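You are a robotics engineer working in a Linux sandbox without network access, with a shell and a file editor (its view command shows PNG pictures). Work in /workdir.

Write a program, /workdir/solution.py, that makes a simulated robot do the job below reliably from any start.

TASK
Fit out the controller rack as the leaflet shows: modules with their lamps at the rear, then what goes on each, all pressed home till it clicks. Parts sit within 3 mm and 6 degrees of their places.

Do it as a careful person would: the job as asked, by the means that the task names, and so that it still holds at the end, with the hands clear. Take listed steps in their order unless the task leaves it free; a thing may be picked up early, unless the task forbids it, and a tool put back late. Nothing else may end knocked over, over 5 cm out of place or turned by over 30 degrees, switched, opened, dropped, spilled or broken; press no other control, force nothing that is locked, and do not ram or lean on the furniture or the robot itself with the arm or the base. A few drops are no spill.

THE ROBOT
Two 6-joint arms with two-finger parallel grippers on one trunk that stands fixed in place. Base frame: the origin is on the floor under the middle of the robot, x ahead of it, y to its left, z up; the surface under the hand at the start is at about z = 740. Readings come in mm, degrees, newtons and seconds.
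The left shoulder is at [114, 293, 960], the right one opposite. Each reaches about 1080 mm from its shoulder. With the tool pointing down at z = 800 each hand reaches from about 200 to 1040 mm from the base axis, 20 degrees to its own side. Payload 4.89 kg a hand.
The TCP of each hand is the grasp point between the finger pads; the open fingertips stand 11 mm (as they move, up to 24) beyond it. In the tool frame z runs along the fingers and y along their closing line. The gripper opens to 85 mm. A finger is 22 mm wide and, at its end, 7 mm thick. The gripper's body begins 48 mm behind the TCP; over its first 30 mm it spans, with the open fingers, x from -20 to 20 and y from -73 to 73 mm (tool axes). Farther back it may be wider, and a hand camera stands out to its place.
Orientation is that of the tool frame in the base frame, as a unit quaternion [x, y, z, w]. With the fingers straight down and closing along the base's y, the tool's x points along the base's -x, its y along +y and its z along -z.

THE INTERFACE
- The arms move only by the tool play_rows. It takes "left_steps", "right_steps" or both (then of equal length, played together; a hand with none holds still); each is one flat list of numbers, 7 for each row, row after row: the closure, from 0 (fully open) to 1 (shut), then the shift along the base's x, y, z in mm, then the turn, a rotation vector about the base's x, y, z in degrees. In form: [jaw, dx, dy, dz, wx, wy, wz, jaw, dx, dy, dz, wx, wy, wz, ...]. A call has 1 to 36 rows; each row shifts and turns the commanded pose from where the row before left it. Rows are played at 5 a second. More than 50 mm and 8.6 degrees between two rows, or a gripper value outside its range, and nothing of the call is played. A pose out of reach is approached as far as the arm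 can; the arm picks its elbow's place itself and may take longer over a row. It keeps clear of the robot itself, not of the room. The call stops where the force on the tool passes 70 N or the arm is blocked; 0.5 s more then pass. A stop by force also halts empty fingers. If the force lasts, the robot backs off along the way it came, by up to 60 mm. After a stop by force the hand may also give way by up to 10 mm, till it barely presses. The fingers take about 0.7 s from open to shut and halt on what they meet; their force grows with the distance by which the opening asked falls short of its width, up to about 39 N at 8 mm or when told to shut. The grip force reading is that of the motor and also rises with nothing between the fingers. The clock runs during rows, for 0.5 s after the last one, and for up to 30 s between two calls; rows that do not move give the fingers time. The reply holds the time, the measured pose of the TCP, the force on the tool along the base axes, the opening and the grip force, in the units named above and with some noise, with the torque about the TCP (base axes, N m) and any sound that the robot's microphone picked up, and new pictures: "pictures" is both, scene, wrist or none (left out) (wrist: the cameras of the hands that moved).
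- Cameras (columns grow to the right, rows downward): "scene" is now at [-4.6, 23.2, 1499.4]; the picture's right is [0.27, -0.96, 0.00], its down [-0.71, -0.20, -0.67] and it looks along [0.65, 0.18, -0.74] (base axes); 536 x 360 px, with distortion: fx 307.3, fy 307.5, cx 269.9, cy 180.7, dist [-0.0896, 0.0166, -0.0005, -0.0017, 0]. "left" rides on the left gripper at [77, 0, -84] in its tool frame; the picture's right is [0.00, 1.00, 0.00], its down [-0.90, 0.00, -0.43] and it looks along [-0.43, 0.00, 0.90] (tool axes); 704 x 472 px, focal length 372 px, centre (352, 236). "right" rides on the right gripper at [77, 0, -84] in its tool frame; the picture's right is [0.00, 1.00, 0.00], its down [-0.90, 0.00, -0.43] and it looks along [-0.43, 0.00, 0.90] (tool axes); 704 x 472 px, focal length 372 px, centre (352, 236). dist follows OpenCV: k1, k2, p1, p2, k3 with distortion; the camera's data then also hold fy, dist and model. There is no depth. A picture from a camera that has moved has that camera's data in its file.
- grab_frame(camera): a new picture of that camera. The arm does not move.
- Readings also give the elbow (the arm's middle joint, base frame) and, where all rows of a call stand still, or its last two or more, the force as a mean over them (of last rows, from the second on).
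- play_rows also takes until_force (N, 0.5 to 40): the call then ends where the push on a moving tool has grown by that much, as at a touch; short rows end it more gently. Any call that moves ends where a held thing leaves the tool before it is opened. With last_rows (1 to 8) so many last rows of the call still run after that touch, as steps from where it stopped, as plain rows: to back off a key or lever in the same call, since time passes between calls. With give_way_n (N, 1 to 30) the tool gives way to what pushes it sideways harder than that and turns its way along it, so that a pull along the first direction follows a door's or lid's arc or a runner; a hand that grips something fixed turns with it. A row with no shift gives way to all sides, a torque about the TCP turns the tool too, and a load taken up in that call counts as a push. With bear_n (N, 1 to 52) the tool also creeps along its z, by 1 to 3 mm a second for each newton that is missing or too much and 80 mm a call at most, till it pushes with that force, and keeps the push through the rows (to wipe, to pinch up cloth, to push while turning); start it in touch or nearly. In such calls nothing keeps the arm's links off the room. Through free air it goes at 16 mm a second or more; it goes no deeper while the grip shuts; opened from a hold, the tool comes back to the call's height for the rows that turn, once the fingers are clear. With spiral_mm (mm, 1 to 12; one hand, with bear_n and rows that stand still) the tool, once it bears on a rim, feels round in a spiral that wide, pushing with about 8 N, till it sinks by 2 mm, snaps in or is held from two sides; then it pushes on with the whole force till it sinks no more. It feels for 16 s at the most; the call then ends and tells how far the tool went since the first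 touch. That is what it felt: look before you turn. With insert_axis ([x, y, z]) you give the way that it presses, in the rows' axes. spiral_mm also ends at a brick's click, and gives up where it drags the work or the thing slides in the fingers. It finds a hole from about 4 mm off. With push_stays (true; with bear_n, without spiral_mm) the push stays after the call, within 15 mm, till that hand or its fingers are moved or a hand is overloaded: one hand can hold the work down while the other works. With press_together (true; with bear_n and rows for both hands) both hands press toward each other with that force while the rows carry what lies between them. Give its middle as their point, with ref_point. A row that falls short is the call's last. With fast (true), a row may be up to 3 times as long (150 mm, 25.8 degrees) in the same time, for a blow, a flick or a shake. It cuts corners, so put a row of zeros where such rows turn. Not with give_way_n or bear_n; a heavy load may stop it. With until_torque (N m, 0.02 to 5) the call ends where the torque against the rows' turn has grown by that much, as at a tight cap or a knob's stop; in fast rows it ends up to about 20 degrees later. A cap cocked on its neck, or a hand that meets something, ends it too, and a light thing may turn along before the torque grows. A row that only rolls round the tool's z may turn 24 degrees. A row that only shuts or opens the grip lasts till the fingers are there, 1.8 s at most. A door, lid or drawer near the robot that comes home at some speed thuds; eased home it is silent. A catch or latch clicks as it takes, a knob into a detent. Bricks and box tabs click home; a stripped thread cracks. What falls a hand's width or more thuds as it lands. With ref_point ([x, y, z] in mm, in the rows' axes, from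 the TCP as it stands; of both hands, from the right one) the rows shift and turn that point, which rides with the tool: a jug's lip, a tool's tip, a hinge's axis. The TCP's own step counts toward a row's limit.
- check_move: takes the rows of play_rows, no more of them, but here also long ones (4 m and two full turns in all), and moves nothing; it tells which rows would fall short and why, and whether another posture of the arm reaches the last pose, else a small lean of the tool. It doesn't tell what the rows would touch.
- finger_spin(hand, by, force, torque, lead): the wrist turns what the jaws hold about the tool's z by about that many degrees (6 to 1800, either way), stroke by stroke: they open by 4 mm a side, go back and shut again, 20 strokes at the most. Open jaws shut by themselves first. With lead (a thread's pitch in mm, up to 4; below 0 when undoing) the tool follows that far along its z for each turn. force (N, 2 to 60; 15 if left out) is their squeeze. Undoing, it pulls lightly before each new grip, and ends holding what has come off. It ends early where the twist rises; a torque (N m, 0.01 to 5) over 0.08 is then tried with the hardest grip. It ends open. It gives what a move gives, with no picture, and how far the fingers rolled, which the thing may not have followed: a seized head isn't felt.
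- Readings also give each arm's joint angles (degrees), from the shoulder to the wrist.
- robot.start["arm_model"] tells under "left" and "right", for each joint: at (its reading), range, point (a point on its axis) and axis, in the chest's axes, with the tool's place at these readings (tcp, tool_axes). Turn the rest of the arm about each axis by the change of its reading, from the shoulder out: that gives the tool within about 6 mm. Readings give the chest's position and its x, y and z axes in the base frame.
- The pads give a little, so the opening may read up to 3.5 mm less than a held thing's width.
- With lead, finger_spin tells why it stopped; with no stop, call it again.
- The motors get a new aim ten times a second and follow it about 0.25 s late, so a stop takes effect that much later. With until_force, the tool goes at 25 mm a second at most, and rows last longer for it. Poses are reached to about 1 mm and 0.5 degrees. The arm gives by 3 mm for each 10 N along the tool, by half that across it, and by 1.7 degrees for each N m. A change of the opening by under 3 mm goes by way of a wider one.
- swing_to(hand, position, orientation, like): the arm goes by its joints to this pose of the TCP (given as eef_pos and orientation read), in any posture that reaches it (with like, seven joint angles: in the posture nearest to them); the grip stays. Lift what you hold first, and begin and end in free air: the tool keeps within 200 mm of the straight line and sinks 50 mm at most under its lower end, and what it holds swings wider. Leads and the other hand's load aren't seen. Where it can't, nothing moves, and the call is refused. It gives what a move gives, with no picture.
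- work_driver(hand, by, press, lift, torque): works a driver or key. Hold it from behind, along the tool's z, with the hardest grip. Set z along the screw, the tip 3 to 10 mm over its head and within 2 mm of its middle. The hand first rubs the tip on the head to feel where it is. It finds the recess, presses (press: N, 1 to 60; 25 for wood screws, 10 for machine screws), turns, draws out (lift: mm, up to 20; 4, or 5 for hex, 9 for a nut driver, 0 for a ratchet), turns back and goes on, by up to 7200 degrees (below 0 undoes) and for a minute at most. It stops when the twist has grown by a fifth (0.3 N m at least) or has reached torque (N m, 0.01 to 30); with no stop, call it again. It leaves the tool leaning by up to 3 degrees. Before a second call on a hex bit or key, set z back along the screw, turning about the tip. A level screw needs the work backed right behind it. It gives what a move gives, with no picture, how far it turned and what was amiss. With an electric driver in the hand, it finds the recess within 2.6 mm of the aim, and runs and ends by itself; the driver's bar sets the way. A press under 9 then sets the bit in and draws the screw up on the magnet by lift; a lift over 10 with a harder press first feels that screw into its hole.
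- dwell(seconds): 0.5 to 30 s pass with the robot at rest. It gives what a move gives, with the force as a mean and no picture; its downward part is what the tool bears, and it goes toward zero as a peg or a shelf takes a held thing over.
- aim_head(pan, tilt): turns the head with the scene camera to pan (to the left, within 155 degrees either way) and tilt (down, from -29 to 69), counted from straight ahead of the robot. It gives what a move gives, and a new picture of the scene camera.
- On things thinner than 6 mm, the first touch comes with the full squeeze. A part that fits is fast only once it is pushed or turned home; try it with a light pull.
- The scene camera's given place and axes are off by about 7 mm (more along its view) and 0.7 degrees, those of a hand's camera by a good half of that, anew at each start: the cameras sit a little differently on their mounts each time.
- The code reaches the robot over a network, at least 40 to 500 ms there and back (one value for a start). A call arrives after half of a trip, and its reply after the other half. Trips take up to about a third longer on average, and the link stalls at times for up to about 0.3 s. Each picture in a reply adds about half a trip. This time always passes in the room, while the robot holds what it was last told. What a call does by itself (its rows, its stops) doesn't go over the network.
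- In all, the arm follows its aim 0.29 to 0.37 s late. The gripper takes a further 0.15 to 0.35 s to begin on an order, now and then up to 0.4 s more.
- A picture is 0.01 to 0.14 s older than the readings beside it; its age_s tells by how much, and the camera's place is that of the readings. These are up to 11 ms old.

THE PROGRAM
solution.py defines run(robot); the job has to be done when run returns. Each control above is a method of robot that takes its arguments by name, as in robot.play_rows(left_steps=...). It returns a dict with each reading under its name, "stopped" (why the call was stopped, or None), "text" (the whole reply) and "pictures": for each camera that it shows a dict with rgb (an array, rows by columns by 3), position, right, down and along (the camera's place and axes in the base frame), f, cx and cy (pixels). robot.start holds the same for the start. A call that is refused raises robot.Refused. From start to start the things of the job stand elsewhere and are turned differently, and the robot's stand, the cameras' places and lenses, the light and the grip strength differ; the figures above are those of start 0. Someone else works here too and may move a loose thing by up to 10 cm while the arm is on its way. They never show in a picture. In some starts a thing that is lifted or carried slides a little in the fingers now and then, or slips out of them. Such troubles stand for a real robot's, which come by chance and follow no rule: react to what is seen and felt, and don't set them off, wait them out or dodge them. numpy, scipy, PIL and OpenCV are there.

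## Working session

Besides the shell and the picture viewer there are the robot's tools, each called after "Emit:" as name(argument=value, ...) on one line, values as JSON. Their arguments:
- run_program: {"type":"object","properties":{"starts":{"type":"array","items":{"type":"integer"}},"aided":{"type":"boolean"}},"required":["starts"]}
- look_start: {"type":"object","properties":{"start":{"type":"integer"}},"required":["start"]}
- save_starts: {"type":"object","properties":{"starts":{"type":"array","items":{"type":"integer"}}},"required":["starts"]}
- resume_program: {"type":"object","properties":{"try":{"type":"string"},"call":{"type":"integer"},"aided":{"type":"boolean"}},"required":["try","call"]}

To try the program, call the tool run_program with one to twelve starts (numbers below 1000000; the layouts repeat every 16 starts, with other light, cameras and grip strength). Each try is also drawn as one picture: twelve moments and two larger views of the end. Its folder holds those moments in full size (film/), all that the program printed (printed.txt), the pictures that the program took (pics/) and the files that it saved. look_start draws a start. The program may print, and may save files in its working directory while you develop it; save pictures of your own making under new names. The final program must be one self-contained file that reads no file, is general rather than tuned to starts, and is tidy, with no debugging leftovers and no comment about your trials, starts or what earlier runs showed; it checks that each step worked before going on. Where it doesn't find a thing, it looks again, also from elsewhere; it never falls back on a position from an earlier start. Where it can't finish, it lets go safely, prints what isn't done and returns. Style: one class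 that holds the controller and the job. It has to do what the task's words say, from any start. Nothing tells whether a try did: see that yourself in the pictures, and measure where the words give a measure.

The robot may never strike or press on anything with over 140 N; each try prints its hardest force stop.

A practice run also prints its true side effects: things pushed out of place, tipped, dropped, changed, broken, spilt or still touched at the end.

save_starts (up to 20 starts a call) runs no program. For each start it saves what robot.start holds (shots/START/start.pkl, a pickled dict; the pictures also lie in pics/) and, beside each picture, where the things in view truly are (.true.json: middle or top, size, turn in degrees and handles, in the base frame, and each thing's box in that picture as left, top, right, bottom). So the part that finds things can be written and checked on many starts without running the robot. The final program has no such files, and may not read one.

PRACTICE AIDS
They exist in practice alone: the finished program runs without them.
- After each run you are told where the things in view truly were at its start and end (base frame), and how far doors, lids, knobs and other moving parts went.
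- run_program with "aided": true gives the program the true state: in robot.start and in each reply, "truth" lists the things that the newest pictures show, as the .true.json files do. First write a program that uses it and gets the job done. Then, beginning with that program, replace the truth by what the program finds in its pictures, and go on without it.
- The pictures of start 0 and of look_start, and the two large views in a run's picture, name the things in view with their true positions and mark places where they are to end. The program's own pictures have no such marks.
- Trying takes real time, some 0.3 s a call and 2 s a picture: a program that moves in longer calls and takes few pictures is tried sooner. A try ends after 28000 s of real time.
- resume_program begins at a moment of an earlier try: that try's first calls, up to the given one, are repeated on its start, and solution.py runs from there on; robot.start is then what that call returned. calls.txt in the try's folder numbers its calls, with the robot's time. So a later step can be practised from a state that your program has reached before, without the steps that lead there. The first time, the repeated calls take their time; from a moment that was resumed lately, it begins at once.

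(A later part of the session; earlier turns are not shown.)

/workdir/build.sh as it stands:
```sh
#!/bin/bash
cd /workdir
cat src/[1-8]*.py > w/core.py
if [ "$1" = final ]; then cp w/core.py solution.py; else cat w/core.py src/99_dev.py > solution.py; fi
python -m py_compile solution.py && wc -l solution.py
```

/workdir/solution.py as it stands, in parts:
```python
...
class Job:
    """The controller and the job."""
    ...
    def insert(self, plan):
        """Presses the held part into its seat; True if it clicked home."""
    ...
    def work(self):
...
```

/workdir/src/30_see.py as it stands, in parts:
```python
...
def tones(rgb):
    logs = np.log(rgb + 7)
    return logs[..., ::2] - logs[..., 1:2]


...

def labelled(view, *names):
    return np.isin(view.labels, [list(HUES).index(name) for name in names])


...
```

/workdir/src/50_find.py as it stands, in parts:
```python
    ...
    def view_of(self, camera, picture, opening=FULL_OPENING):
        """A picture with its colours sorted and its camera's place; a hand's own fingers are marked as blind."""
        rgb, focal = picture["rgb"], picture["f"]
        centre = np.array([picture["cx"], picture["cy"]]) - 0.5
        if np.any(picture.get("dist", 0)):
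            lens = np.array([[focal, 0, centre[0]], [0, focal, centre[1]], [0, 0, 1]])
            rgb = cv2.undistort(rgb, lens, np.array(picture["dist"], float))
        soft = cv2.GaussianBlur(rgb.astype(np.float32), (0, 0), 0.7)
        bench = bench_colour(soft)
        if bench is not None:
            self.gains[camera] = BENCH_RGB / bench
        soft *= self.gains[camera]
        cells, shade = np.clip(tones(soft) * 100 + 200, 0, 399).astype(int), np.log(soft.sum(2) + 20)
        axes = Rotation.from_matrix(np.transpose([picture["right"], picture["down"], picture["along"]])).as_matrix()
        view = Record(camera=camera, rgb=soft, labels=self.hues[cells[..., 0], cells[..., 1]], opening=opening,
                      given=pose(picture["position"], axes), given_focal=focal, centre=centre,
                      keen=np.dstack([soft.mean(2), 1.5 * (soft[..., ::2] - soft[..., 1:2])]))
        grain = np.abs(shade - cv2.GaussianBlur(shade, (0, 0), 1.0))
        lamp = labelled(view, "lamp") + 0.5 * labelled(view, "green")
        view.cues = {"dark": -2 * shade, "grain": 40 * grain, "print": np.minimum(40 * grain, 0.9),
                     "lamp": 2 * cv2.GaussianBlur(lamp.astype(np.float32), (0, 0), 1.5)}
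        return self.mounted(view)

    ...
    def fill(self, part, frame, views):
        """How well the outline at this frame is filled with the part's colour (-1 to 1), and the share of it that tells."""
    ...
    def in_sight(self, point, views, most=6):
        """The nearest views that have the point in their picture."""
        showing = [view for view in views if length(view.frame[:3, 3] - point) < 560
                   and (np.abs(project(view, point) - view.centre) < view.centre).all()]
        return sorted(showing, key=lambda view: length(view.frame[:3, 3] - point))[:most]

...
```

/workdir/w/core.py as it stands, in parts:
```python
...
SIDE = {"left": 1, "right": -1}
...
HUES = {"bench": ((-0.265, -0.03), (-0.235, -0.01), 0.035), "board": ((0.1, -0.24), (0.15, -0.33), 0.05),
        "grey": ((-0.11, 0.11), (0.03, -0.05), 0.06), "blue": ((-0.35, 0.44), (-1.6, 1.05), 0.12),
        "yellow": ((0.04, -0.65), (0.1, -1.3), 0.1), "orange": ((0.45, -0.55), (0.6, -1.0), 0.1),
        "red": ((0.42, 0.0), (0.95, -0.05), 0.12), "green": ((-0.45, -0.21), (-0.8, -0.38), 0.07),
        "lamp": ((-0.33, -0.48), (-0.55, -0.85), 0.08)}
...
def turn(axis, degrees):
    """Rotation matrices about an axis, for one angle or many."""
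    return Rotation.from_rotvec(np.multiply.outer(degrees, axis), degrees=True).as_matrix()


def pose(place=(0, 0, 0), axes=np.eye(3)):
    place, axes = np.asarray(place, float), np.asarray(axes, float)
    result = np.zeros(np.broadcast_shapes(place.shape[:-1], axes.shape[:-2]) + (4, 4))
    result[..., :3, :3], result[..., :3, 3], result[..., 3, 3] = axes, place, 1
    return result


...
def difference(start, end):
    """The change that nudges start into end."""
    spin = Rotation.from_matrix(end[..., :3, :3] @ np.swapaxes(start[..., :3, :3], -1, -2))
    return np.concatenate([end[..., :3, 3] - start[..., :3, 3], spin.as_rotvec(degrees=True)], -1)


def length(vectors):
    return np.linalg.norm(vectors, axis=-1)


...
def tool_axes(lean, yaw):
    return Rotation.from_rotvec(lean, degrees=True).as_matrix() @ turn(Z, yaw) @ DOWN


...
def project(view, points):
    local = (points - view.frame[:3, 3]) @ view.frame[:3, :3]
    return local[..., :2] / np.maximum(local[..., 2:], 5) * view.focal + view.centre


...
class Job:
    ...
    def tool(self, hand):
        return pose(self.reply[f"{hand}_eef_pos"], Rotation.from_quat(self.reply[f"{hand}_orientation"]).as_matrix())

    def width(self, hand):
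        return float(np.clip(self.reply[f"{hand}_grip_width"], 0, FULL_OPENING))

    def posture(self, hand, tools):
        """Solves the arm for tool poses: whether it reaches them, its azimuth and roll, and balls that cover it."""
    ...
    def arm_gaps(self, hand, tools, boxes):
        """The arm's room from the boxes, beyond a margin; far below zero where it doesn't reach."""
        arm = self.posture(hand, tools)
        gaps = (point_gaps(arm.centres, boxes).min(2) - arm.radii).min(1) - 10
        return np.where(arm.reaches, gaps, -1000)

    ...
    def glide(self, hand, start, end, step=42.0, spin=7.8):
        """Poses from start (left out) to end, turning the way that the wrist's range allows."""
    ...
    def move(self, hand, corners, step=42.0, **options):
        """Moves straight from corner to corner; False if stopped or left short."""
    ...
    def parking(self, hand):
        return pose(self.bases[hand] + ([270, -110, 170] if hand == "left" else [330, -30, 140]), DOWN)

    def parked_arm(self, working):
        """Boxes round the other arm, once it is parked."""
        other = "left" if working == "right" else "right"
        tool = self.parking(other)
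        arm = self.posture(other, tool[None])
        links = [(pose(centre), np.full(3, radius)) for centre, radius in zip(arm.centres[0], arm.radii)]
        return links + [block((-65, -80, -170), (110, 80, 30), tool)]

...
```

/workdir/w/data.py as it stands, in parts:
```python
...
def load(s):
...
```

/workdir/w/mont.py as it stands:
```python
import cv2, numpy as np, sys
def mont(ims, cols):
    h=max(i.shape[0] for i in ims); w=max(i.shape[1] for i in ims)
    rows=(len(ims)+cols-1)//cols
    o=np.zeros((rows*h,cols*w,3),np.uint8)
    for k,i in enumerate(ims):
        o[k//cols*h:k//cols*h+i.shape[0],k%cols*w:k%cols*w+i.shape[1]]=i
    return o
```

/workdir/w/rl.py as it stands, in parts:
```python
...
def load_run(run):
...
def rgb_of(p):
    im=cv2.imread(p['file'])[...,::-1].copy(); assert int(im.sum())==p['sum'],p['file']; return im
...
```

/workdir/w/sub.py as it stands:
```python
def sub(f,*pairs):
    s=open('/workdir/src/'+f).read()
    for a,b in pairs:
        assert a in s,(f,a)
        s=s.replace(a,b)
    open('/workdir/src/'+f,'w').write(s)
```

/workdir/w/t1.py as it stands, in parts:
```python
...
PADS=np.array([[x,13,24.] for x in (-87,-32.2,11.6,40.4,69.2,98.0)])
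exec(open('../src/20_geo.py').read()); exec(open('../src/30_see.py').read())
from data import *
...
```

View /tmp/a.png

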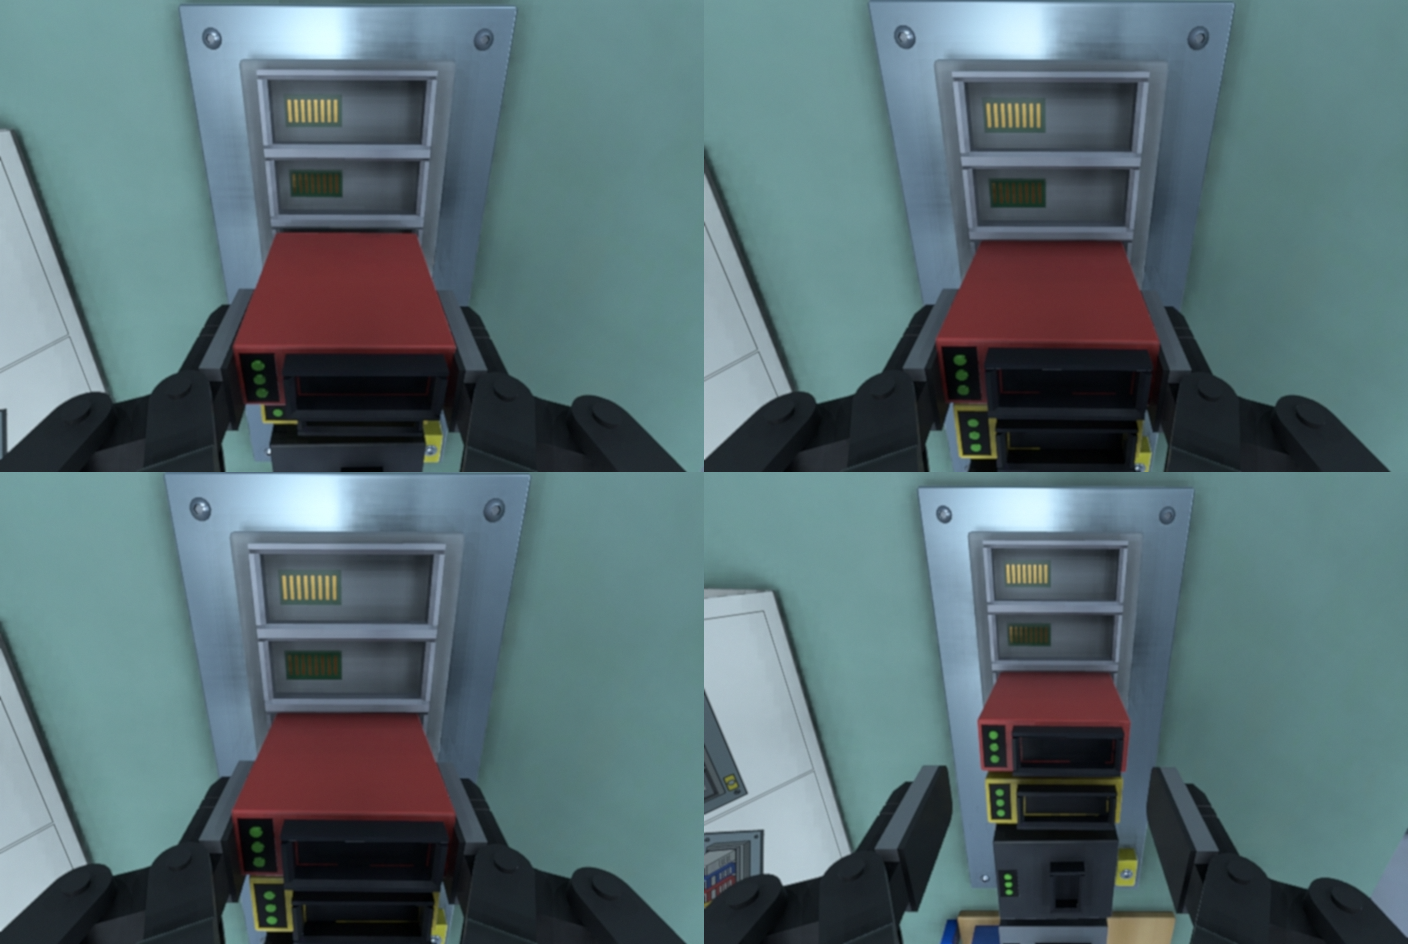

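```bash
cd /workdir && cat > w/replay.py <<'EOF'
"""replay.py RUN N... : replays a run offline with its own solution.py and pickles the job's state before call N+1"""
import sys,os,pickle,inspect; sys.path.insert(0,'/workdir/w')
import rl
run=sys.argv[1]; marks=set(map(int,sys.argv[2:])); D=rl.load_run(run)
G={'__name__':'sol'}; exec(compile(open(f'/workdir/runs/{run}/solution.py').read(),'sol','exec'),G)
class Done(BaseException): pass
class Fake:
    start=D['start']; n=0
    class Refused(Exception): pass
    def __getattr__(self,name):
        def call(**kw):
            if self.n in marks:
                loc={}
                for f in inspect.stack()[::-1]:
                    loc.update({k:v for k,v in f.frame.f_locals.items() if k in('plan','part','views','view')})
                st={k:v for k,v in job.__dict__.items() if k not in('robot','overview')}
                for v in loc.get('views',[]): v.__dict__.pop('cells',None)
                pickle.dump((st,loc),open(f'/tmp/{run}_{self.n}.pkl','wb')); print('saved',self.n,flush=True)
                if self.n==max(marks): raise Done
            n,k,r=D['log'][self.n]; self.n+=1
            assert n==name,(self.n,n,name)
            r=dict(r); r['pictures']={c:dict(p,rgb=rl.rgb_of(p)) for c,p in r['pictures'].items()}
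            return r
        return call
G['PROXY']=G['Proxy'](Fake()); job=G['Job'](G['PROXY'])
try: job.work()
except Done: pass
EOF
cat >> w/rl.py <<'EOF'
def state(run,n):
    st,loc=pickle.load(open(f'/tmp/{run}_{n}.pkl','rb')); j=Job(Record(start=pickle.load(open(f'/workdir/runs/{run}/log.pkl','rb'))['start']))
    j.__dict__.update(st); j.hues=Job(j.robot).hues; return j,Record(**loc)
EOF
(OMP_NUM_THREADS=1 python w/replay.py 009_start0 45 49 200 284 290 340 > /tmp/rp0.txt 2>&1 &) ; (OMP_NUM_THREADS=1 python w/replay.py 009_start3 45 83 340 > /tmp/rp3.txt 2>&1 &)
python - <<'EOF'
import sys; sys.path.insert(0,'/workdir/w')
from rl import *
D=load_run('009_start0')
for i in (340,341,343,345):
    n,k,r=D['log'][i]; print(i+1,[l for l in r['text'].splitlines() if not l.startswith(('right','chest','head','left_for','left_tor','left_gr','truth'))][:9])
D=load_run('009_start2'); print(D['log'][96][2]['text'].splitlines()[0], D['log'][96][2]['stopped'])
EOF
sed -n '24,52p' runs/009_start3/trace.txt | cut -c1-220
```

```text
341 ['clock: 805.1', 'left_eef_pos: [475.6, 62.5, 862.3]', 'left_orientation: [0.766, 0.525, 0.334, 0.164]', 'left_joint angles: [39.7, 26.5, 0.0, 129.1, 188.3, 120.8, -80.7]', 'left_elbow: [203.3, 292.9, 1339.3]', "left joints allow a turn about the tool's z of: [90.0, -250.0]"]
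342 ['clock: 808.6', 'left_eef_pos: [411.1, -40.8, 809.0]', 'left_orientation: [0.865, 0.002, 0.502, 0.001]', 'left_joint angles: [56.9, 47.8, 0.0, 121.0, 212.4, 136.7, -142.4]', 'left_elbow: [227.3, 150.7, 1244.2]', "left hand out of reach, approached as far as the arm can: row 13 (row 13: the arm would meet the robot's body; short by 28.0 mm and 0.0 degrees)", "left joints allow a turn about the tool's z of: [30.0, -310.0]"]
344 ['clock: 811.0', 'left_eef_pos: [411.5, -41.1, 810.5]', 'left_orientation: [0.865, 0.002, 0.502, 0.001]', 'left_joint angles: [56.8, 47.6, 0.0, 121.0, 212.2, 136.7, -142.4]', 'left_elbow: [226.4, 155.0, 1249.4]', "left hand out of reach, approached as far as the arm can: row 1 (row 1: the arm would meet the robot's body; short by 6.0 mm and 0.0 degrees)", "left joints allow a turn about the tool's z of: [30.0, -310.0]"]
346 ['clock: 813.5', 'left_eef_pos: [398.4, -15.6, 810.7]', 'left_orientation: [0.866, 0.002, 0.501, 0.0]', 'left_joint angles: [56.4, 46.9, 0.0, 125.5, 216.2, 136.4, -142.9]', 'left_elbow: [228.8, 157.8, 1251.1]', "left hand out of reach, approached as far as the arm can: row 2 (row 2: the arm would meet the robot's body; short by 25.0 mm and 0.0 degrees)", "left joints allow a turn about the tool's z of: [30.0, -310.0]"]
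clock: 245.8 stopped in row 3 (left hand): the force on the tool changed by as much as was asked; the commanded pose now lies on the row's line, as far along as the tool got
 164.8 c70 p28   fit processor module [675.0, 132.0, 782.0] yaw 94 tilt 0 | err [1.2, 0.5, -0.5] dyaw 0.2 true tilt 0 q 0.76 ev 1.76
 164.8 c70 p28 plan t 0.6 processor module left HOME cost 3.2 w 56 open 72 rel 66 askew 0 tilt 0/0 at [0.0, 0.0, -6.0] target [595.0, -52.0, 795.0]
 177.8 c75 p29   pick True w 56.2
 185.9 c78 p30   grip True [-3.0, -0.1, -2.3, -1.7, 6.8, -0.6] processor module [596.0, -47.0, 873.0] yaw -90 tilt 7 | err [-0.2, 3.2, 1.0] dyaw 1.3 true tilt 1
 195.3 c81 p30   lower True [0.07, 0.22, 0.48, -0.02, -0.17, -0.07]
 199.0 c82 p30    ! {'until_force': 24} stopped in row 14 (left hand): the force on the tool changed by as muc [] [593.4, -58.7, 810.2] [-2.2, -2.3, 0.5] 56.2
 201.1 c83 p30    ! {'until_force': 16} stopped in row 6 (left hand): the force on the tool changed by as much [] [593.4, -58.7, 810.2] [-0.8, -5.2, 0.6] 56.2
 201.1 c83 p30   press False {'feel': False} above 4.6
 202.4 c85 p31   grip True [-2.5, -0.2, -3.1, -2.1, 6.1, -0.7] processor module [594.0, -53.0, 826.0] yaw -90 tilt 1 | err [-0.2, 3.1, 1.2] dyaw 0.6 true tilt 7
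 210.9 c89 p31   lower True [0.05, -0.05, -0.16, 0.1, 0.37, 0.31]
 217.1 c90 p31    ! {'bear_n': 26, 'spiral_mm': 4, 'insert_axis': [0, 0, -1]} stopped in row 6 (left hand): it sank and bears again, or is held from [] [592.4, -57.5, 810.2] [-0.8, 0.5, 1.9] 56.2
 219.2 c91 p31    ! {'until_force': 16} stopped in row 6 (left hand): the force on the tool changed by as much [] [592.4, -57.5, 810.2] [-0.8, 0.1, 0.6] 56.2
 219.2 c91 p31   press False {'feel': True} above 4.8
 220.5 c93 p32   grip True [-2.3, -0.2, -3.5, -2.5, 7.0, -0.8] processor module [593.0, -55.0, 827.0] yaw -89 tilt 1 | err [0.7, 2.2, 1.5] dyaw 0.6 true tilt 6
 229.3 c97 p32   lower True [0.2, -0.07, 0.11, 0.13, 0.52, 0.12]
 236.7 c98 p32    ! {'bear_n': 26, 'spiral_mm': 4, 'insert_axis': [0, 0, -1]} stopped in row 6 (left hand): it sank and bears again, or is held from [] [592.4, -57.9, 809.5] [-0.7, 0.0, 1.0] 56.2
 238.9 c99 p32    ! {'until_force': 16} stopped in row 6 (left hand): the force on the tool changed by as much [] [592.4, -57.9, 809.5] [-0.5, 0.4, 0.6] 56.2
 238.9 c99 p32   press False {'feel': True} above 4.8
 240.2 c101 p33   grip True [-2.8, -0.1, -3.6, -2.9, 8.4, -0.9] processor module [593.0, -53.0, 826.0] yaw -90 tilt 2 | err [0.2, 2.9, 2.3] dyaw 0.4 true tilt 6
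 249.4 c105 p33   lower True [-0.34, -0.82, -0.19, 0.37, -0.12, -0.47]
 259.2 c106 p33    ! {'bear_n': 26, 'spiral_mm': 4, 'insert_axis': [0, 0, -1]} stopped in row 6 (left hand): it sank and bears again, or is held from [] [594.1, -58.8, 808.4] [-2.2, -0.1, 1.0] 56.2
 261.3 c107 p33    ! {'until_force': 16} stopped in row 6 (left hand): the force on the tool changed by as much [] [594.0, -58.8, 808.4] [0.3, -1.7, 1.3] 56.2
 261.3 c107 p33   press False {'feel': True} above 4.2
 269.2 c111 p33    ! {'until_force': 3} stopped in row 4 (left hand): the force on the tool changed by as much [] [433.2, 8.6, 787.3] [0.0, 0.0, -2.3] 56.2
 273.9 c114 p33 LOST processor module [432.0, 0.0, 856.0]
 273.9 c114 p33 transfer processor module not seated
 285.7 c121 p36   fit processor module [433.0, 12.0, 774.0] yaw -92 tilt 1 | err [-0.0, 0.6, 0.1] dyaw -0.1 true tilt 0 q 0.73 ev 1.72
 285.7 c121 p36 surveyed t 3 []
 296.8 c125 p38 LOST terminal block [696.0, 205.0, 745.0]
```

```bash
cd /workdir && cat > w/x2.py <<'EOF'

import pickle
def run(robot):
    j = Job(robot); rnd = np.random.default_rng(1); out = []
    for h in SIDE: j.move(h, [j.parking(h)])
    for h in SIDE:
        n = 0
        while n < 260:
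            near = n % 3 > 0
            p = [rnd.uniform(360, 560) if near else rnd.uniform(400, 950), rnd.uniform(-300, 560), rnd.uniform(760, 900)]
            a = rnd.uniform(-70, 70) if near else rnd.uniform(0, 360); t = rnd.uniform(20, 63) if near else rnd.uniform(0, 63)
            lean = turn(Z, a) @ (-Y) * t
            goal = pose(p, tool_axes(lean, rnd.uniform(-180, 180)))
            if not j.posture(h, goal[None]).reaches[0]: continue
            at = j.tool(h); over = pose(120 * Z) @ goal
            path = np.concatenate([[at], j.glide(h, at, over, 150, 25), [goal]])
            rows = [[0, *c] for c in difference(path[:-1], path[1:]).tolist()]
            try: r = robot.check_move(**{h + '_steps': sum(rows, [])})['text']
            except robot.Refused as e: r = 'REFUSED ' + str(e)
            out.append((h, goal, len(rows), r)); n += 1
    pickle.dump(out, open('reach.pkl', 'wb'))
EOF
cat w/core.py w/x2.py > solution.py; cat /tmp/rp0.txt /tmp/rp3.txt
```

```text
(no output)
```

Emit:
run_program(starts=[0], aided=true)

```text
start 0: the program ran to its end; ended at 112 s after 522 calls; force stops 0; side effects: none; picture: runs/011_start0/film.png
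truly, at the start (base frame, mm): power module middle [619.0, 304.0, 782.0], turned -132.0 degrees; processor module middle [645.0, 124.0, 782.0], turned 144.0 degrees; input module middle [633.0, 188.0, 782.0], turned -90.0 degrees; output module middle [535.0, 369.0, 782.0], turned -21.0 degrees; analogue module middle [598.0, 36.0, 782.0], turned 108.0 degrees; counter module middle [778.0, 242.0, 774.0], turned 47.0 degrees; power connector middle [505.0, 131.0, 759.0], turned -47.0 degrees; memory cartridge middle [688.0, 1.0, 751.0], turned 148.0 degrees; terminal block middle [682.0, 416.0, 746.0], turned 88.0 degrees; terminal block middle [572.0, 199.0, 759.0], turned -54.0 degrees; terminal block middle [715.0, 206.0, 751.0], turned -42.0 degrees; terminal block middle [425.0, 389.0, 751.0], turned 104.0 degrees; controller rack middle [595.0, -135.0, 756.0], turned -90.0 degrees; controller leaflet middle [843.0, -40.0, 873.0], turned -91.0 degrees; hose plug middle [698.0, 442.0, 746.0], turned 90.0 degrees; hose plug middle [698.0, 478.0, 746.0], turned -90.0 degrees
truly, at the end (base frame, mm): power module middle [619.0, 304.0, 782.0], turned -132.0 degrees; processor module middle [645.0, 124.0, 782.0], turned 144.0 degrees; input module middle [633.0, 188.0, 782.0], turned -90.0 degrees; output module middle [535.0, 369.0, 782.0], turned -21.0 degrees; analogue module middle [598.0, 36.0, 782.0], turned 108.0 degrees; counter module middle [778.0, 242.0, 774.0], turned 47.0 degrees; power connector middle [505.0, 131.0, 759.0], turned -47.0 degrees; memory cartridge middle [688.0, 1.0, 751.0], turned 148.0 degrees; terminal block middle [682.0, 416.0, 746.0], turned 88.0 degrees; terminal block middle [572.0, 199.0, 759.0], turned -54.0 degrees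; terminal block middle [715.0, 206.0, 751.0], turned -42.0 degrees; terminal block middle [425.0, 389.0, 751.0], turned 104.0 degrees
```

```bash
cd /workdir && cat /tmp/rp0.txt /tmp/rp3.txt; python - <<'EOF'
import pickle,re,collections,glob
R=pickle.load(open(glob.glob('runs/011_start0/reach.pkl')[0],'rb'))
c=collections.Counter(re.sub(r'-?[\d.]+','#',r[3])[:230] for r in R)
for k,v in c.most_common(8): print(v,repr(k))
EOF
```

```text
saved 45
saved 49
saved 200
saved 284
saved 290
saved 340
saved 45
saved 83
saved 340
440 'every row is in reach'
19 'right hand would fall short: row #, #, # (row #: the arm would meet the other arm; short by # mm and # degrees; another posture of the arm reaches the last pose)'
19 'right hand would fall short: row #, # (row #: the arm would meet the other arm; short by # mm and # degrees; another posture of the arm reaches the last pose)'
9 'right hand would fall short: row # (row #: the arm would meet the other arm; short by # mm and # degrees; another posture of the arm reaches the last pose)'
6 'left hand would fall short: row #, # (row #: the arm would meet the other arm; short by # mm and # degrees; another posture of the arm reaches the last pose)'
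6 'right hand would fall short: row #, # (row #: the arm would meet the other arm; short by # mm and # degrees; no clear posture reaches the last pose from here; it does with the tool turned by [#, #, #] degrees about the base axes)'
5 'left hand would fall short: row # (row #: the arm would meet the other arm; short by # mm and # degrees; no clear posture reaches the last pose from here; it does with the tool turned by [#, #, #] degrees about the base axes)'
4 'right hand would fall short: row #, #, # (row #: the arm would meet the other arm; short by # mm and # degrees; no clear posture reaches the last pose from here; it does with the tool turned by [#, #, #] degrees about the base axe'
```

```bash
cd /workdir && python - <<'EOF'
import sys; sys.path.insert(0,'/workdir/w')
from rl import *
import re
R=pickle.load(open('runs/011_start0/reach.pkl','rb'))
j=Job(Record(start=pickle.load(open('shots/0/start.pkl','rb'))))
rows=[]
for h,g,n,t in R:
    m=re.search(r'fall short: row ([\d, ]+) \(row \d+: (.*?);',t)
    why=m[2] if m else ''; last=bool(m) and int(m[1].split(',')[-1])==n
    gap=j.arm_gaps(h,g[None],j.parked_arm(h))[0]; a=j.posture(h,g[None])
    low=a.centres[0,:7]; k=np.argmin(length(low[:,:2])-a.radii[:7])
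    rows.append((h,why,last,gap,length(low[k,:2])-a.radii[k],low[k].round(0),k,a.azimuth[0],a.centres[0,7:9].round(0).tolist()))
for r in rows:
    if r[1] and r[3]>0: print(r[0],r[1][-22:],r[2],'gap %.0f rad %.0f'%r[3:5],r[5],r[6],'az %.0f'%r[7],r[8])
print('ok but near:'); 
for r in sorted([r for r in rows if not r[1]],key=lambda r:r[4])[:10]: print(r[0],'gap %.0f rad %.0f'%r[3:5],r[5],r[6],'az %.0f'%r[7])
print(sum(1 for r in rows if not r[1] and r[3]<0), sum(1 for r in rows if r[1] and r[3]<0))
T=pose([411.1,-40.8,809],Rotation.from_quat([0.865, 0.002, 0.502, 0.001]).as_matrix()); a=j.posture('left',T[None]); print(a.centres[0].round(0).tolist(),a.azimuth, j.arm_gaps('left',T[None],j.parked_arm('left')))
EOF
```

```text
left uld meet the other arm True gap 36 rad 315 [ 202. -295. 1011.] 4 az -68 [[198.0, 76.0, 1168.0], [77.0, 28.0, 1168.0]]
left  meet the robot's body True gap 310 rad 202 [173. 173. 783.] 4 az -36 [[362.0, 201.0, 1163.0], [286.0, 96.0, 1163.0]]
left uld meet the other arm True gap 2 rad 406 [ 324. -310. 1041.] 4 az -60 [[256.0, 79.0, 1120.0], [143.0, 14.0, 1120.0]]
left uld meet the other arm True gap 111 rad 161 [ 160. -126. 1051.] 4 az -66 [[164.0, 191.0, 1302.0], [45.0, 137.0, 1302.0]]
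left  meet the robot's body True gap 267 rad 183 [148. 172. 836.] 4 az -40 [[315.0, 206.0, 1224.0], [232.0, 107.0, 1224.0]]
left uld meet the other arm True gap 45 rad 399 [ 337. -286.  986.] 4 az -58 [[266.0, 86.0, 1124.0], [155.0, 18.0, 1124.0]]
left uld meet the other arm True gap 10 rad 374 [ 320. -267. 1052.] 4 az -59 [[249.0, 109.0, 1179.0], [138.0, 41.0, 1179.0]]
left uld meet the other arm False gap 41 rad 394 [ 345. -268. 1035.] 4 az -57 [[263.0, 106.0, 1162.0], [154.0, 35.0, 1162.0]]
left uld meet the other arm True gap 112 rad 255 [ 230. -190.  863.] 4 az -62 [[233.0, 92.0, 1167.0], [118.0, 31.0, 1167.0]]
left (1 is at the shoulder) False gap 672 rad 937 [ 856.  476. 1038.] 4 az 14 [[457.0, 517.0, 1077.0], [488.0, 391.0, 1077.0]]
left  meet the robot's body True gap 236 rad 149 [192.   9. 985.] 4 az -54 [[189.0, 241.0, 1323.0], [84.0, 165.0, 1323.0]]
left uld meet the other arm True gap 123 rad 157 [ 141. -141.  941.] 4 az -68 [[175.0, 133.0, 1251.0], [55.0, 84.0, 1251.0]]
left uld meet the other arm True gap 155 rad 190 [ 181. -146.  850.] 4 az -65 [[214.0, 96.0, 1187.0], [97.0, 40.0, 1187.0]]
left uld meet the other arm True gap 44 rad 406 [ 362. -267.  995.] 4 az -56 [[276.0, 100.0, 1138.0], [168.0, 27.0, 1138.0]]
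left uld meet the other arm True gap 155 rad 179 [ 176. -135.  861.] 4 az -64 [[211.0, 102.0, 1198.0], [94.0, 46.0, 1198.0]]
left uld meet the other arm True gap 3 rad 376 [ 288. -304. 1024.] 4 az -62 [[239.0, 79.0, 1140.0], [124.0, 19.0, 1140.0]]
right uld meet the other arm True gap 11 rad 336 [ 224.  305. 1015.] 4 az 67 [[208.0, -73.0, 1155.0], [89.0, -21.0, 1155.0]]
right uld meet the other arm True gap 100 rad 381 [263. 332. 859.] 4 az 65 [[237.0, -40.0, 1029.0], [120.0, 15.0, 1029.0]]
right uld meet the other arm True gap 41 rad 312 [189. 300. 905.] 4 az 69 [[199.0, -52.0, 1122.0], [77.0, -6.0, 1122.0]]
right uld meet the other arm True gap 12 rad 300 [304. 159. 952.] 4 az 55 [[252.0, -147.0, 1223.0], [146.0, -72.0, 1223.0]]
right uld meet the other arm True gap 14 rad 368 [ 340.  231. 1033.] 4 az 56 [[258.0, -128.0, 1197.0], [151.0, -55.0, 1197.0]]
right uld meet the other arm True gap 13 rad 339 [287. 252. 968.] 4 az 60 [[242.0, -99.0, 1172.0], [128.0, -35.0, 1172.0]]
right uld meet the other arm False gap 137 rad 384 [309. 294. 807.] 4 az 61 [[266.0, -54.0, 1026.0], [153.0, 10.0, 1026.0]]
right uld meet the other arm True gap 41 rad 309 [216. 277. 986.] 4 az 67 [[207.0, -82.0, 1171.0], [87.0, -30.0, 1171.0]]
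right uld meet the other arm True gap 80 rad 365 [187. 363. 927.] 4 az 71 [[196.0, -26.0, 1043.0], [73.0, 17.0, 1043.0]]
right uld meet the other arm True gap 12 rad 279 [ 210.  244. 1036.] 4 az 66 [[197.0, -114.0, 1221.0], [78.0, -61.0, 1221.0]]
right uld meet the other arm False gap 13 rad 267 [ 216.  222. 1035.] 4 az 65 [[199.0, -128.0, 1235.0], [81.0, -72.0, 1235.0]]
right uld meet the other arm True gap 117 rad 291 [187. 277. 830.] 4 az 69 [[206.0, -44.0, 1093.0], [85.0, 3.0, 1093.0]]
right uld meet the other arm True gap 3 rad 315 [279. 224. 984.] 4 az 60 [[235.0, -118.0, 1203.0], [123.0, -53.0, 1203.0]]
right uld meet the other arm True gap 26 rad 335 [259. 276. 965.] 4 az 63 [[229.0, -83.0, 1155.0], [113.0, -24.0, 1155.0]]
right uld meet the other arm True gap 23 rad 420 [ 342.  312. 1022.] 4 az 59 [[266.0, -76.0, 1100.0], [154.0, -9.0, 1100.0]]
right  meet the robot's body True gap 78 rad 306 [336.  92. 990.] 4 az 48 [[258.0, -197.0, 1262.0], [161.0, -110.0, 1262.0]]
right uld meet the other arm True gap 48 rad 300 [202. 277. 977.] 4 az 68 [[201.0, -78.0, 1169.0], [81.0, -28.0, 1169.0]]
right uld meet the other arm True gap 75 rad 281 [178. 271. 886.] 4 az 69 [[197.0, -58.0, 1135.0], [75.0, -12.0, 1135.0]]
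right uld meet the other arm True gap 83 rad 329 [293. 229. 964.] 4 az 59 [[247.0, -108.0, 1180.0], [136.0, -41.0, 1180.0]]
right uld meet the other arm True gap 75 rad 283 [234. 227. 964.] 4 az 63 [[218.0, -104.0, 1197.0], [102.0, -46.0, 1197.0]]
right uld meet the other arm True gap 116 rad 336 [263. 272. 889.] 4 az 63 [[241.0, -66.0, 1111.0], [125.0, -7.0, 1111.0]]
right uld meet the other arm False gap 80 rad 288 [299. 142. 961.] 4 az 54 [[250.0, -155.0, 1233.0], [145.0, -79.0, 1233.0]]
right uld meet the other arm False gap 44 rad 290 [300. 143. 915.] 4 az 54 [[259.0, -144.0, 1215.0], [153.0, -68.0, 1215.0]]
right uld meet the other arm True gap 7 rad 333 [257. 274. 979.] 4 az 63 [[226.0, -87.0, 1165.0], [110.0, -29.0, 1165.0]]
right uld meet the other arm True gap 9 rad 359 [ 341.  212. 1033.] 4 az 55 [[257.0, -140.0, 1212.0], [151.0, -65.0, 1212.0]]
right uld meet the other arm True gap 40 rad 318 [209. 294. 980.] 4 az 68 [[204.0, -71.0, 1155.0], [84.0, -21.0, 1155.0]]
right uld meet the other arm True gap 89 rad 337 [299. 235. 859.] 4 az 59 [[263.0, -84.0, 1122.0], [152.0, -16.0, 1122.0]]
right uld meet the other arm True gap 2 rad 288 [ 308.  122. 1082.] 4 az 52 [[221.0, -211.0, 1293.0], [118.0, -131.0, 1293.0]]
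right uld meet the other arm True gap 72 rad 358 [258. 307. 946.] 4 az 65 [[231.0, -60.0, 1108.0], [114.0, -4.0, 1108.0]]
right (1 is at the shoulder) False gap 364 rad 755 [ 789. -119. 1072.] 4 az 13 [[449.0, -332.0, 1107.0], [420.0, -206.0, 1107.0]]
right uld meet the other arm True gap 33 rad 273 [288. 130. 968.] 4 az 54 [[242.0, -165.0, 1247.0], [136.0, -89.0, 1247.0]]
right uld meet the other arm False gap 30 rad 287 [ 301.  134. 1074.] 4 az 54 [[222.0, -200.0, 1285.0], [117.0, -123.0, 1285.0]]
right uld meet the other arm False gap 2 rad 271 [288. 125. 983.] 4 az 54 [[236.0, -176.0, 1260.0], [131.0, -100.0, 1260.0]]
right  meet the robot's body True gap 252 rad 175 [ 168. -139.  988.] 4 az 43 [[172.0, -317.0, 1357.0], [84.0, -221.0, 1357.0]]
right uld meet the other arm False gap 17 rad 278 [287. 145. 943.] 4 az 55 [[246.0, -151.0, 1231.0], [139.0, -77.0, 1231.0]]
right uld meet the other arm True gap 50 rad 396 [264. 351. 980.] 4 az 65 [[232.0, -44.0, 1058.0], [113.0, 10.0, 1058.0]]
right uld meet the other arm True gap 48 rad 287 [259. 204. 922.] 4 az 60 [[236.0, -108.0, 1189.0], [123.0, -44.0, 1189.0]]
right uld meet the other arm True gap 62 rad 399 [340. 282. 910.] 4 az 58 [[274.0, -77.0, 1092.0], [163.0, -9.0, 1092.0]]
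right uld meet the other arm True gap 34 rad 284 [283. 163. 983.] 4 az 57 [[237.0, -151.0, 1238.0], [128.0, -80.0, 1238.0]]
right uld meet the other arm True gap 7 rad 348 [302. 248. 963.] 4 az 59 [[249.0, -102.0, 1168.0], [138.0, -35.0, 1168.0]]
right  meet the robot's body True gap 244 rad 81 [110. -57. 829.] 4 az 61 [[221.0, -132.0, 1228.0], [108.0, -69.0, 1228.0]]
right uld meet the other arm True gap 44 rad 369 [ 326.  253. 1003.] 4 az 58 [[257.0, -107.0, 1170.0], [147.0, -38.0, 1170.0]]
right uld meet the other arm True gap 19 rad 291 [260. 209. 979.] 4 az 61 [[227.0, -123.0, 1214.0], [114.0, -59.0, 1214.0]]
ok but near:
right gap 204 rad 100 [136. -44. 867.] 4 az 58
right gap 88 rad 109 [151.  19. 978.] 4 az 61
left gap 206 rad 113 [156.  11. 901.] 4 az -58
right gap 153 rad 131 [172. -25. 922.] 4 az 55
left gap 232 rad 134 [150.  93. 901.] 4 az -51
left gap 180 rad 137 [166. -69. 940.] 4 az -62
right gap 188 rad 140 [174. -57. 931.] 4 az 52
right gap 149 rad 146 [189.   8. 885.] 4 az 56
left gap 172 rad 147 [175. -76. 880.] 4 az -62
right gap 207 rad 151 [169. -96. 983.] 4 az 48
8 21
[[253.0, -41.0, 899.0], [218.0, -41.0, 919.0], [184.0, -41.0, 939.0], [181.0, -11.0, 894.0], [157.0, 27.0, 852.0], [215.0, 54.0, 860.0], [279.0, 96.0, 860.0], [232.0, 156.0, 1245.0], [124.0, 85.0, 1245.0], [262.0, 99.0, 918.0], [257.0, 109.0, 975.0], [250.0, 123.0, 1052.0], [241.0, 139.0, 1148.0]] [-56.84420998] [189.27920028]
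```

```bash
cd /workdir && grep -n "cartridge\|NO VIEW\|NONE\|TRAVEL" runs/009_start2/trace.txt | cut -c1-200; grep -c LOST runs/009_start3/trace.txt; grep "LOST\|NONE\|NO VIEW\|TRAVEL\|pick False" runs/009_start3/trace.txt | cut -c1-120 | awk '{k=$4$5$6; n[k]++; if(n[k]<3) print}'
python - <<'EOF'
import sys; sys.path.insert(0,'/workdir/w')
from sub import sub
sub('30_see.py',("def labelled(view, *names):",'''def colour_labels(rgb, table):
    """Each pixel's index in HUES. What is nearly black counts as grey, though it may mirror the bench or the board."""
    cells, names = np.clip(tones(rgb) * 100 + 200, 0, 399).astype(int), list(HUES)
    labels = table[cells[..., 0], cells[..., 1]]
    labels[(labels <= names.index("board")) & (rgb.sum(2) < 135)] = names.index("grey")
    return labels


def labelled(view, *names):'''))
sub('50_find.py',("cells, shade = np.clip(tones(soft) * 100 + 200, 0, 399).astype(int), np.log(soft.sum(2) + 20)","shade = np.log(soft.sum(2) + 20)"),
("labels=self.hues[cells[..., 0], cells[..., 1]]","labels=colour_labels(soft, self.hues)"))
EOF
./build.sh; cat > w/t10.py <<'EOF'
from rl import *
for run in sys.argv[1:]:
    j,loc=state(run,45); D=load_run(run); T0={}
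    res={}
    for p in j.parts:
        c=p.frame[:3,3]; p.t0=min([t for q in D['pics'][:23] for t in q['truth'] if t['name']==p.name],key=lambda t:length(c-t['centre']))['centre']
    for k,q in enumerate(D['pics'][22:130]):
        if q['cam']=='scene': continue
        w=[r[q['cam']+'_grip_width'] for n,_,r in D['log'][:q['call']] if 'left_grip_width' in r][-1]
        v=j.view_of(q['cam'],dict(q,rgb=rgb_of(q)),min(w,85))
        for p in j.parts:
            if any(t['name']==p.name and length(np.subtract(t['centre'],p.t0))<1.5 for t in q['truth']):
                f,s=j.fill(p,p.frame,j.in_sight(p.frame[:3,3],[v]))
                if s>0.3: res.setdefault(p.name,[]).append((round(f,2),k+22))
    for n,l in res.items(): print(run,n,len(l),[(float(a),b) for a,b in sorted(l)[:4]])
EOF
cd w; OMP_NUM_THREADS=1 python t10.py 009_start0 > /tmp/o0 & OMP_NUM_THREADS=1 python t10.py 009_start3; wait; cat /tmp/o0
```

```text
14:  95.8 c45 p22   fit memory cartridge [782.0, 58.0, 751.0] yaw 91 tilt 2 | err [-0.2, -0.5, 0.1] dyaw 0.5 true tilt 0 q 0.92 ev 0.00
273:1715.0 c704 p160   fit memory cartridge [782.0, 57.0, 751.0] yaw 90 tilt 179 | err [-0.3, -0.5, -0.1] dyaw -1.0 true tilt 0 q 0.81 ev 1.21
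274:1715.0 c704 p160 plan t 4.1 NONE
21
 273.9 c114 p33 LOST processor module [432.0, 0.0, 856.0]
 296.8 c125 p38 LOST terminal block [696.0, 205.0, 745.0]
 319.4 c135 p43 LOST terminal block [696.0, 205.0, 746.0]
 875.9 c385 p128 LOST processor module [433.0, 12.0, 771.0]
 875.9 c385 p128   pick False w 27.4
1110.0 c479 p147   TRAVEL FAILED left [425.0, -124.0, 794.0] [-0.6, -0.6, -1.1, -0.2, -0.2, -0.0]
1200.3 c521 p157   TRAVEL FAILED left [403.0, -108.0, 784.0] [0.5, 0.8, -18.1, 0.3, -0.1, 0.1]
1231.2 c544 p157   NO VIEW (array([ 400.1       , -187.        ,  765.27389539]), 300, np.float64(60.06256747593212), 38
1240.2 c552 p157   NO VIEW (array([ 400.1       , -187.        ,  765.27389539]), 300, np.float64(0.06256747593212021), 
1641.5 c699 p183 LOST memory cartridge [425.0, -111.0, 858.0]
1805.0 c755 p193 LOST memory cartridge [426.0, -109.0, 861.0]
1993.2 c828 p218 plan t 3.6 NONE
1405 solution.py
009_start3 power module 3 [(1.0, 22), (1.0, 23), (1.0, 24)]
009_start3 input module 59 [(0.8299999833106995, 54), (0.8299999833106995, 74), (0.8299999833106995, 84), (0.8299999833106995, 94)]
009_start3 output module 4 [(1.0, 22), (1.0, 105), (1.0, 106), (1.0, 107)]
009_start3 counter module 51 [(0.8799999952316284, 26), (0.9399999976158142, 58), (0.9399999976158142, 98), (0.949999988079071, 38)]
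009_start3 terminal block 193 [(-0.5299999713897705, 125), (-0.1599999964237213, 124), (-0.14000000059604645, 86), (-0.12999999523162842, 51)]
009_start3 memory cartridge 37 [(0.9599999785423279, 58), (0.9599999785423279, 98), (0.9599999785423279, 109), (0.9700000286102295, 53)]
009_start3 power connector 50 [(0.8600000143051147, 33), (0.8799999952316284, 129), (0.8899999856948853, 125), (0.8899999856948853, 128)]
009_start3 processor module 4 [(0.8999999761581421, 27), (0.949999988079071, 26), (0.9900000095367432, 25), (1.0, 28)]
009_start3 analogue module 79 [(0.9900000095367432, 33), (0.9900000095367432, 51), (0.9900000095367432, 56), (0.9900000095367432, 66)]
009_start0 power module 66 [(0.9100000262260437, 121), (0.9599999785423279, 92), (0.9700000286102295, 22), (0.9700000286102295, 24)]
009_start0 processor module 59 [(0.8799999952316284, 30), (0.8799999952316284, 35), (0.8799999952316284, 40), (0.8799999952316284, 45)]
009_start0 input module 76 [(0.4000000059604645, 93), (0.8100000023841858, 85), (0.8299999833106995, 45), (0.8299999833106995, 60)]
009_start0 output module 45 [(0.949999988079071, 101), (0.9599999785423279, 48), (0.9599999785423279, 68), (0.9599999785423279, 73)]
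009_start0 counter module 66 [(0.9599999785423279, 110), (0.9800000190734863, 22), (0.9800000190734863, 29), (0.9800000190734863, 37)]
009_start0 terminal block 245 [(0.550000011920929, 59), (0.5600000023841858, 64), (0.5699999928474426, 24), (0.5699999928474426, 94)]
009_start0 power connector 62 [(0.6399999856948853, 51), (0.6600000262260437, 26), (0.6800000071525574, 36), (0.6800000071525574, 56)]
009_start0 analogue module 52 [(0.9800000190734863, 103), (1.0, 24), (1.0, 25), (1.0, 26)]
009_start0 memory cartridge 49 [(0.9800000190734863, 126), (1.0, 24), (1.0, 25), (1.0, 26)]
```

```bash
cd /workdir && python - <<'EOF'
import sys; sys.path.insert(0,'/workdir/w')
from rl import *
ims=[]
for run,ks,c in [('009_start2',(158,159),(782,58,751)),('009_start0',(169,170),(688,1,751)),('009_start3',(176,177),(565,336,759))]:
    D=load_run(run); j=Job(Record(start=D['start']))
    for k in ks:
        q=D['pics'][k]; v=j.view_of(q['cam'],dict(q,rgb=rgb_of(q))); u=project(v,np.array(c,float)).astype(int)
        ims.append(cv2.resize(rgb_of(q)[u[1]-45:u[1]+45,u[0]-45:u[0]+45],None,fx=5,fy=5,interpolation=cv2.INTER_CUBIC)); print(run,k,np.round(v.frame[:3,3]-c))
cv2.imwrite('/tmp/a.png',mont(ims,3)[...,::-1])
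EOF
```

```text
009_start2 158 [-129.   -6.  169.]
009_start2 159 [-35.  86. 189.]
009_start0 169 [ -69. -109.  166.]
009_start0 170 [-90.  18. 189.]
009_start3 176 [ -0. 162. 135.]
009_start3 177 [-86.  32. 191.]
```

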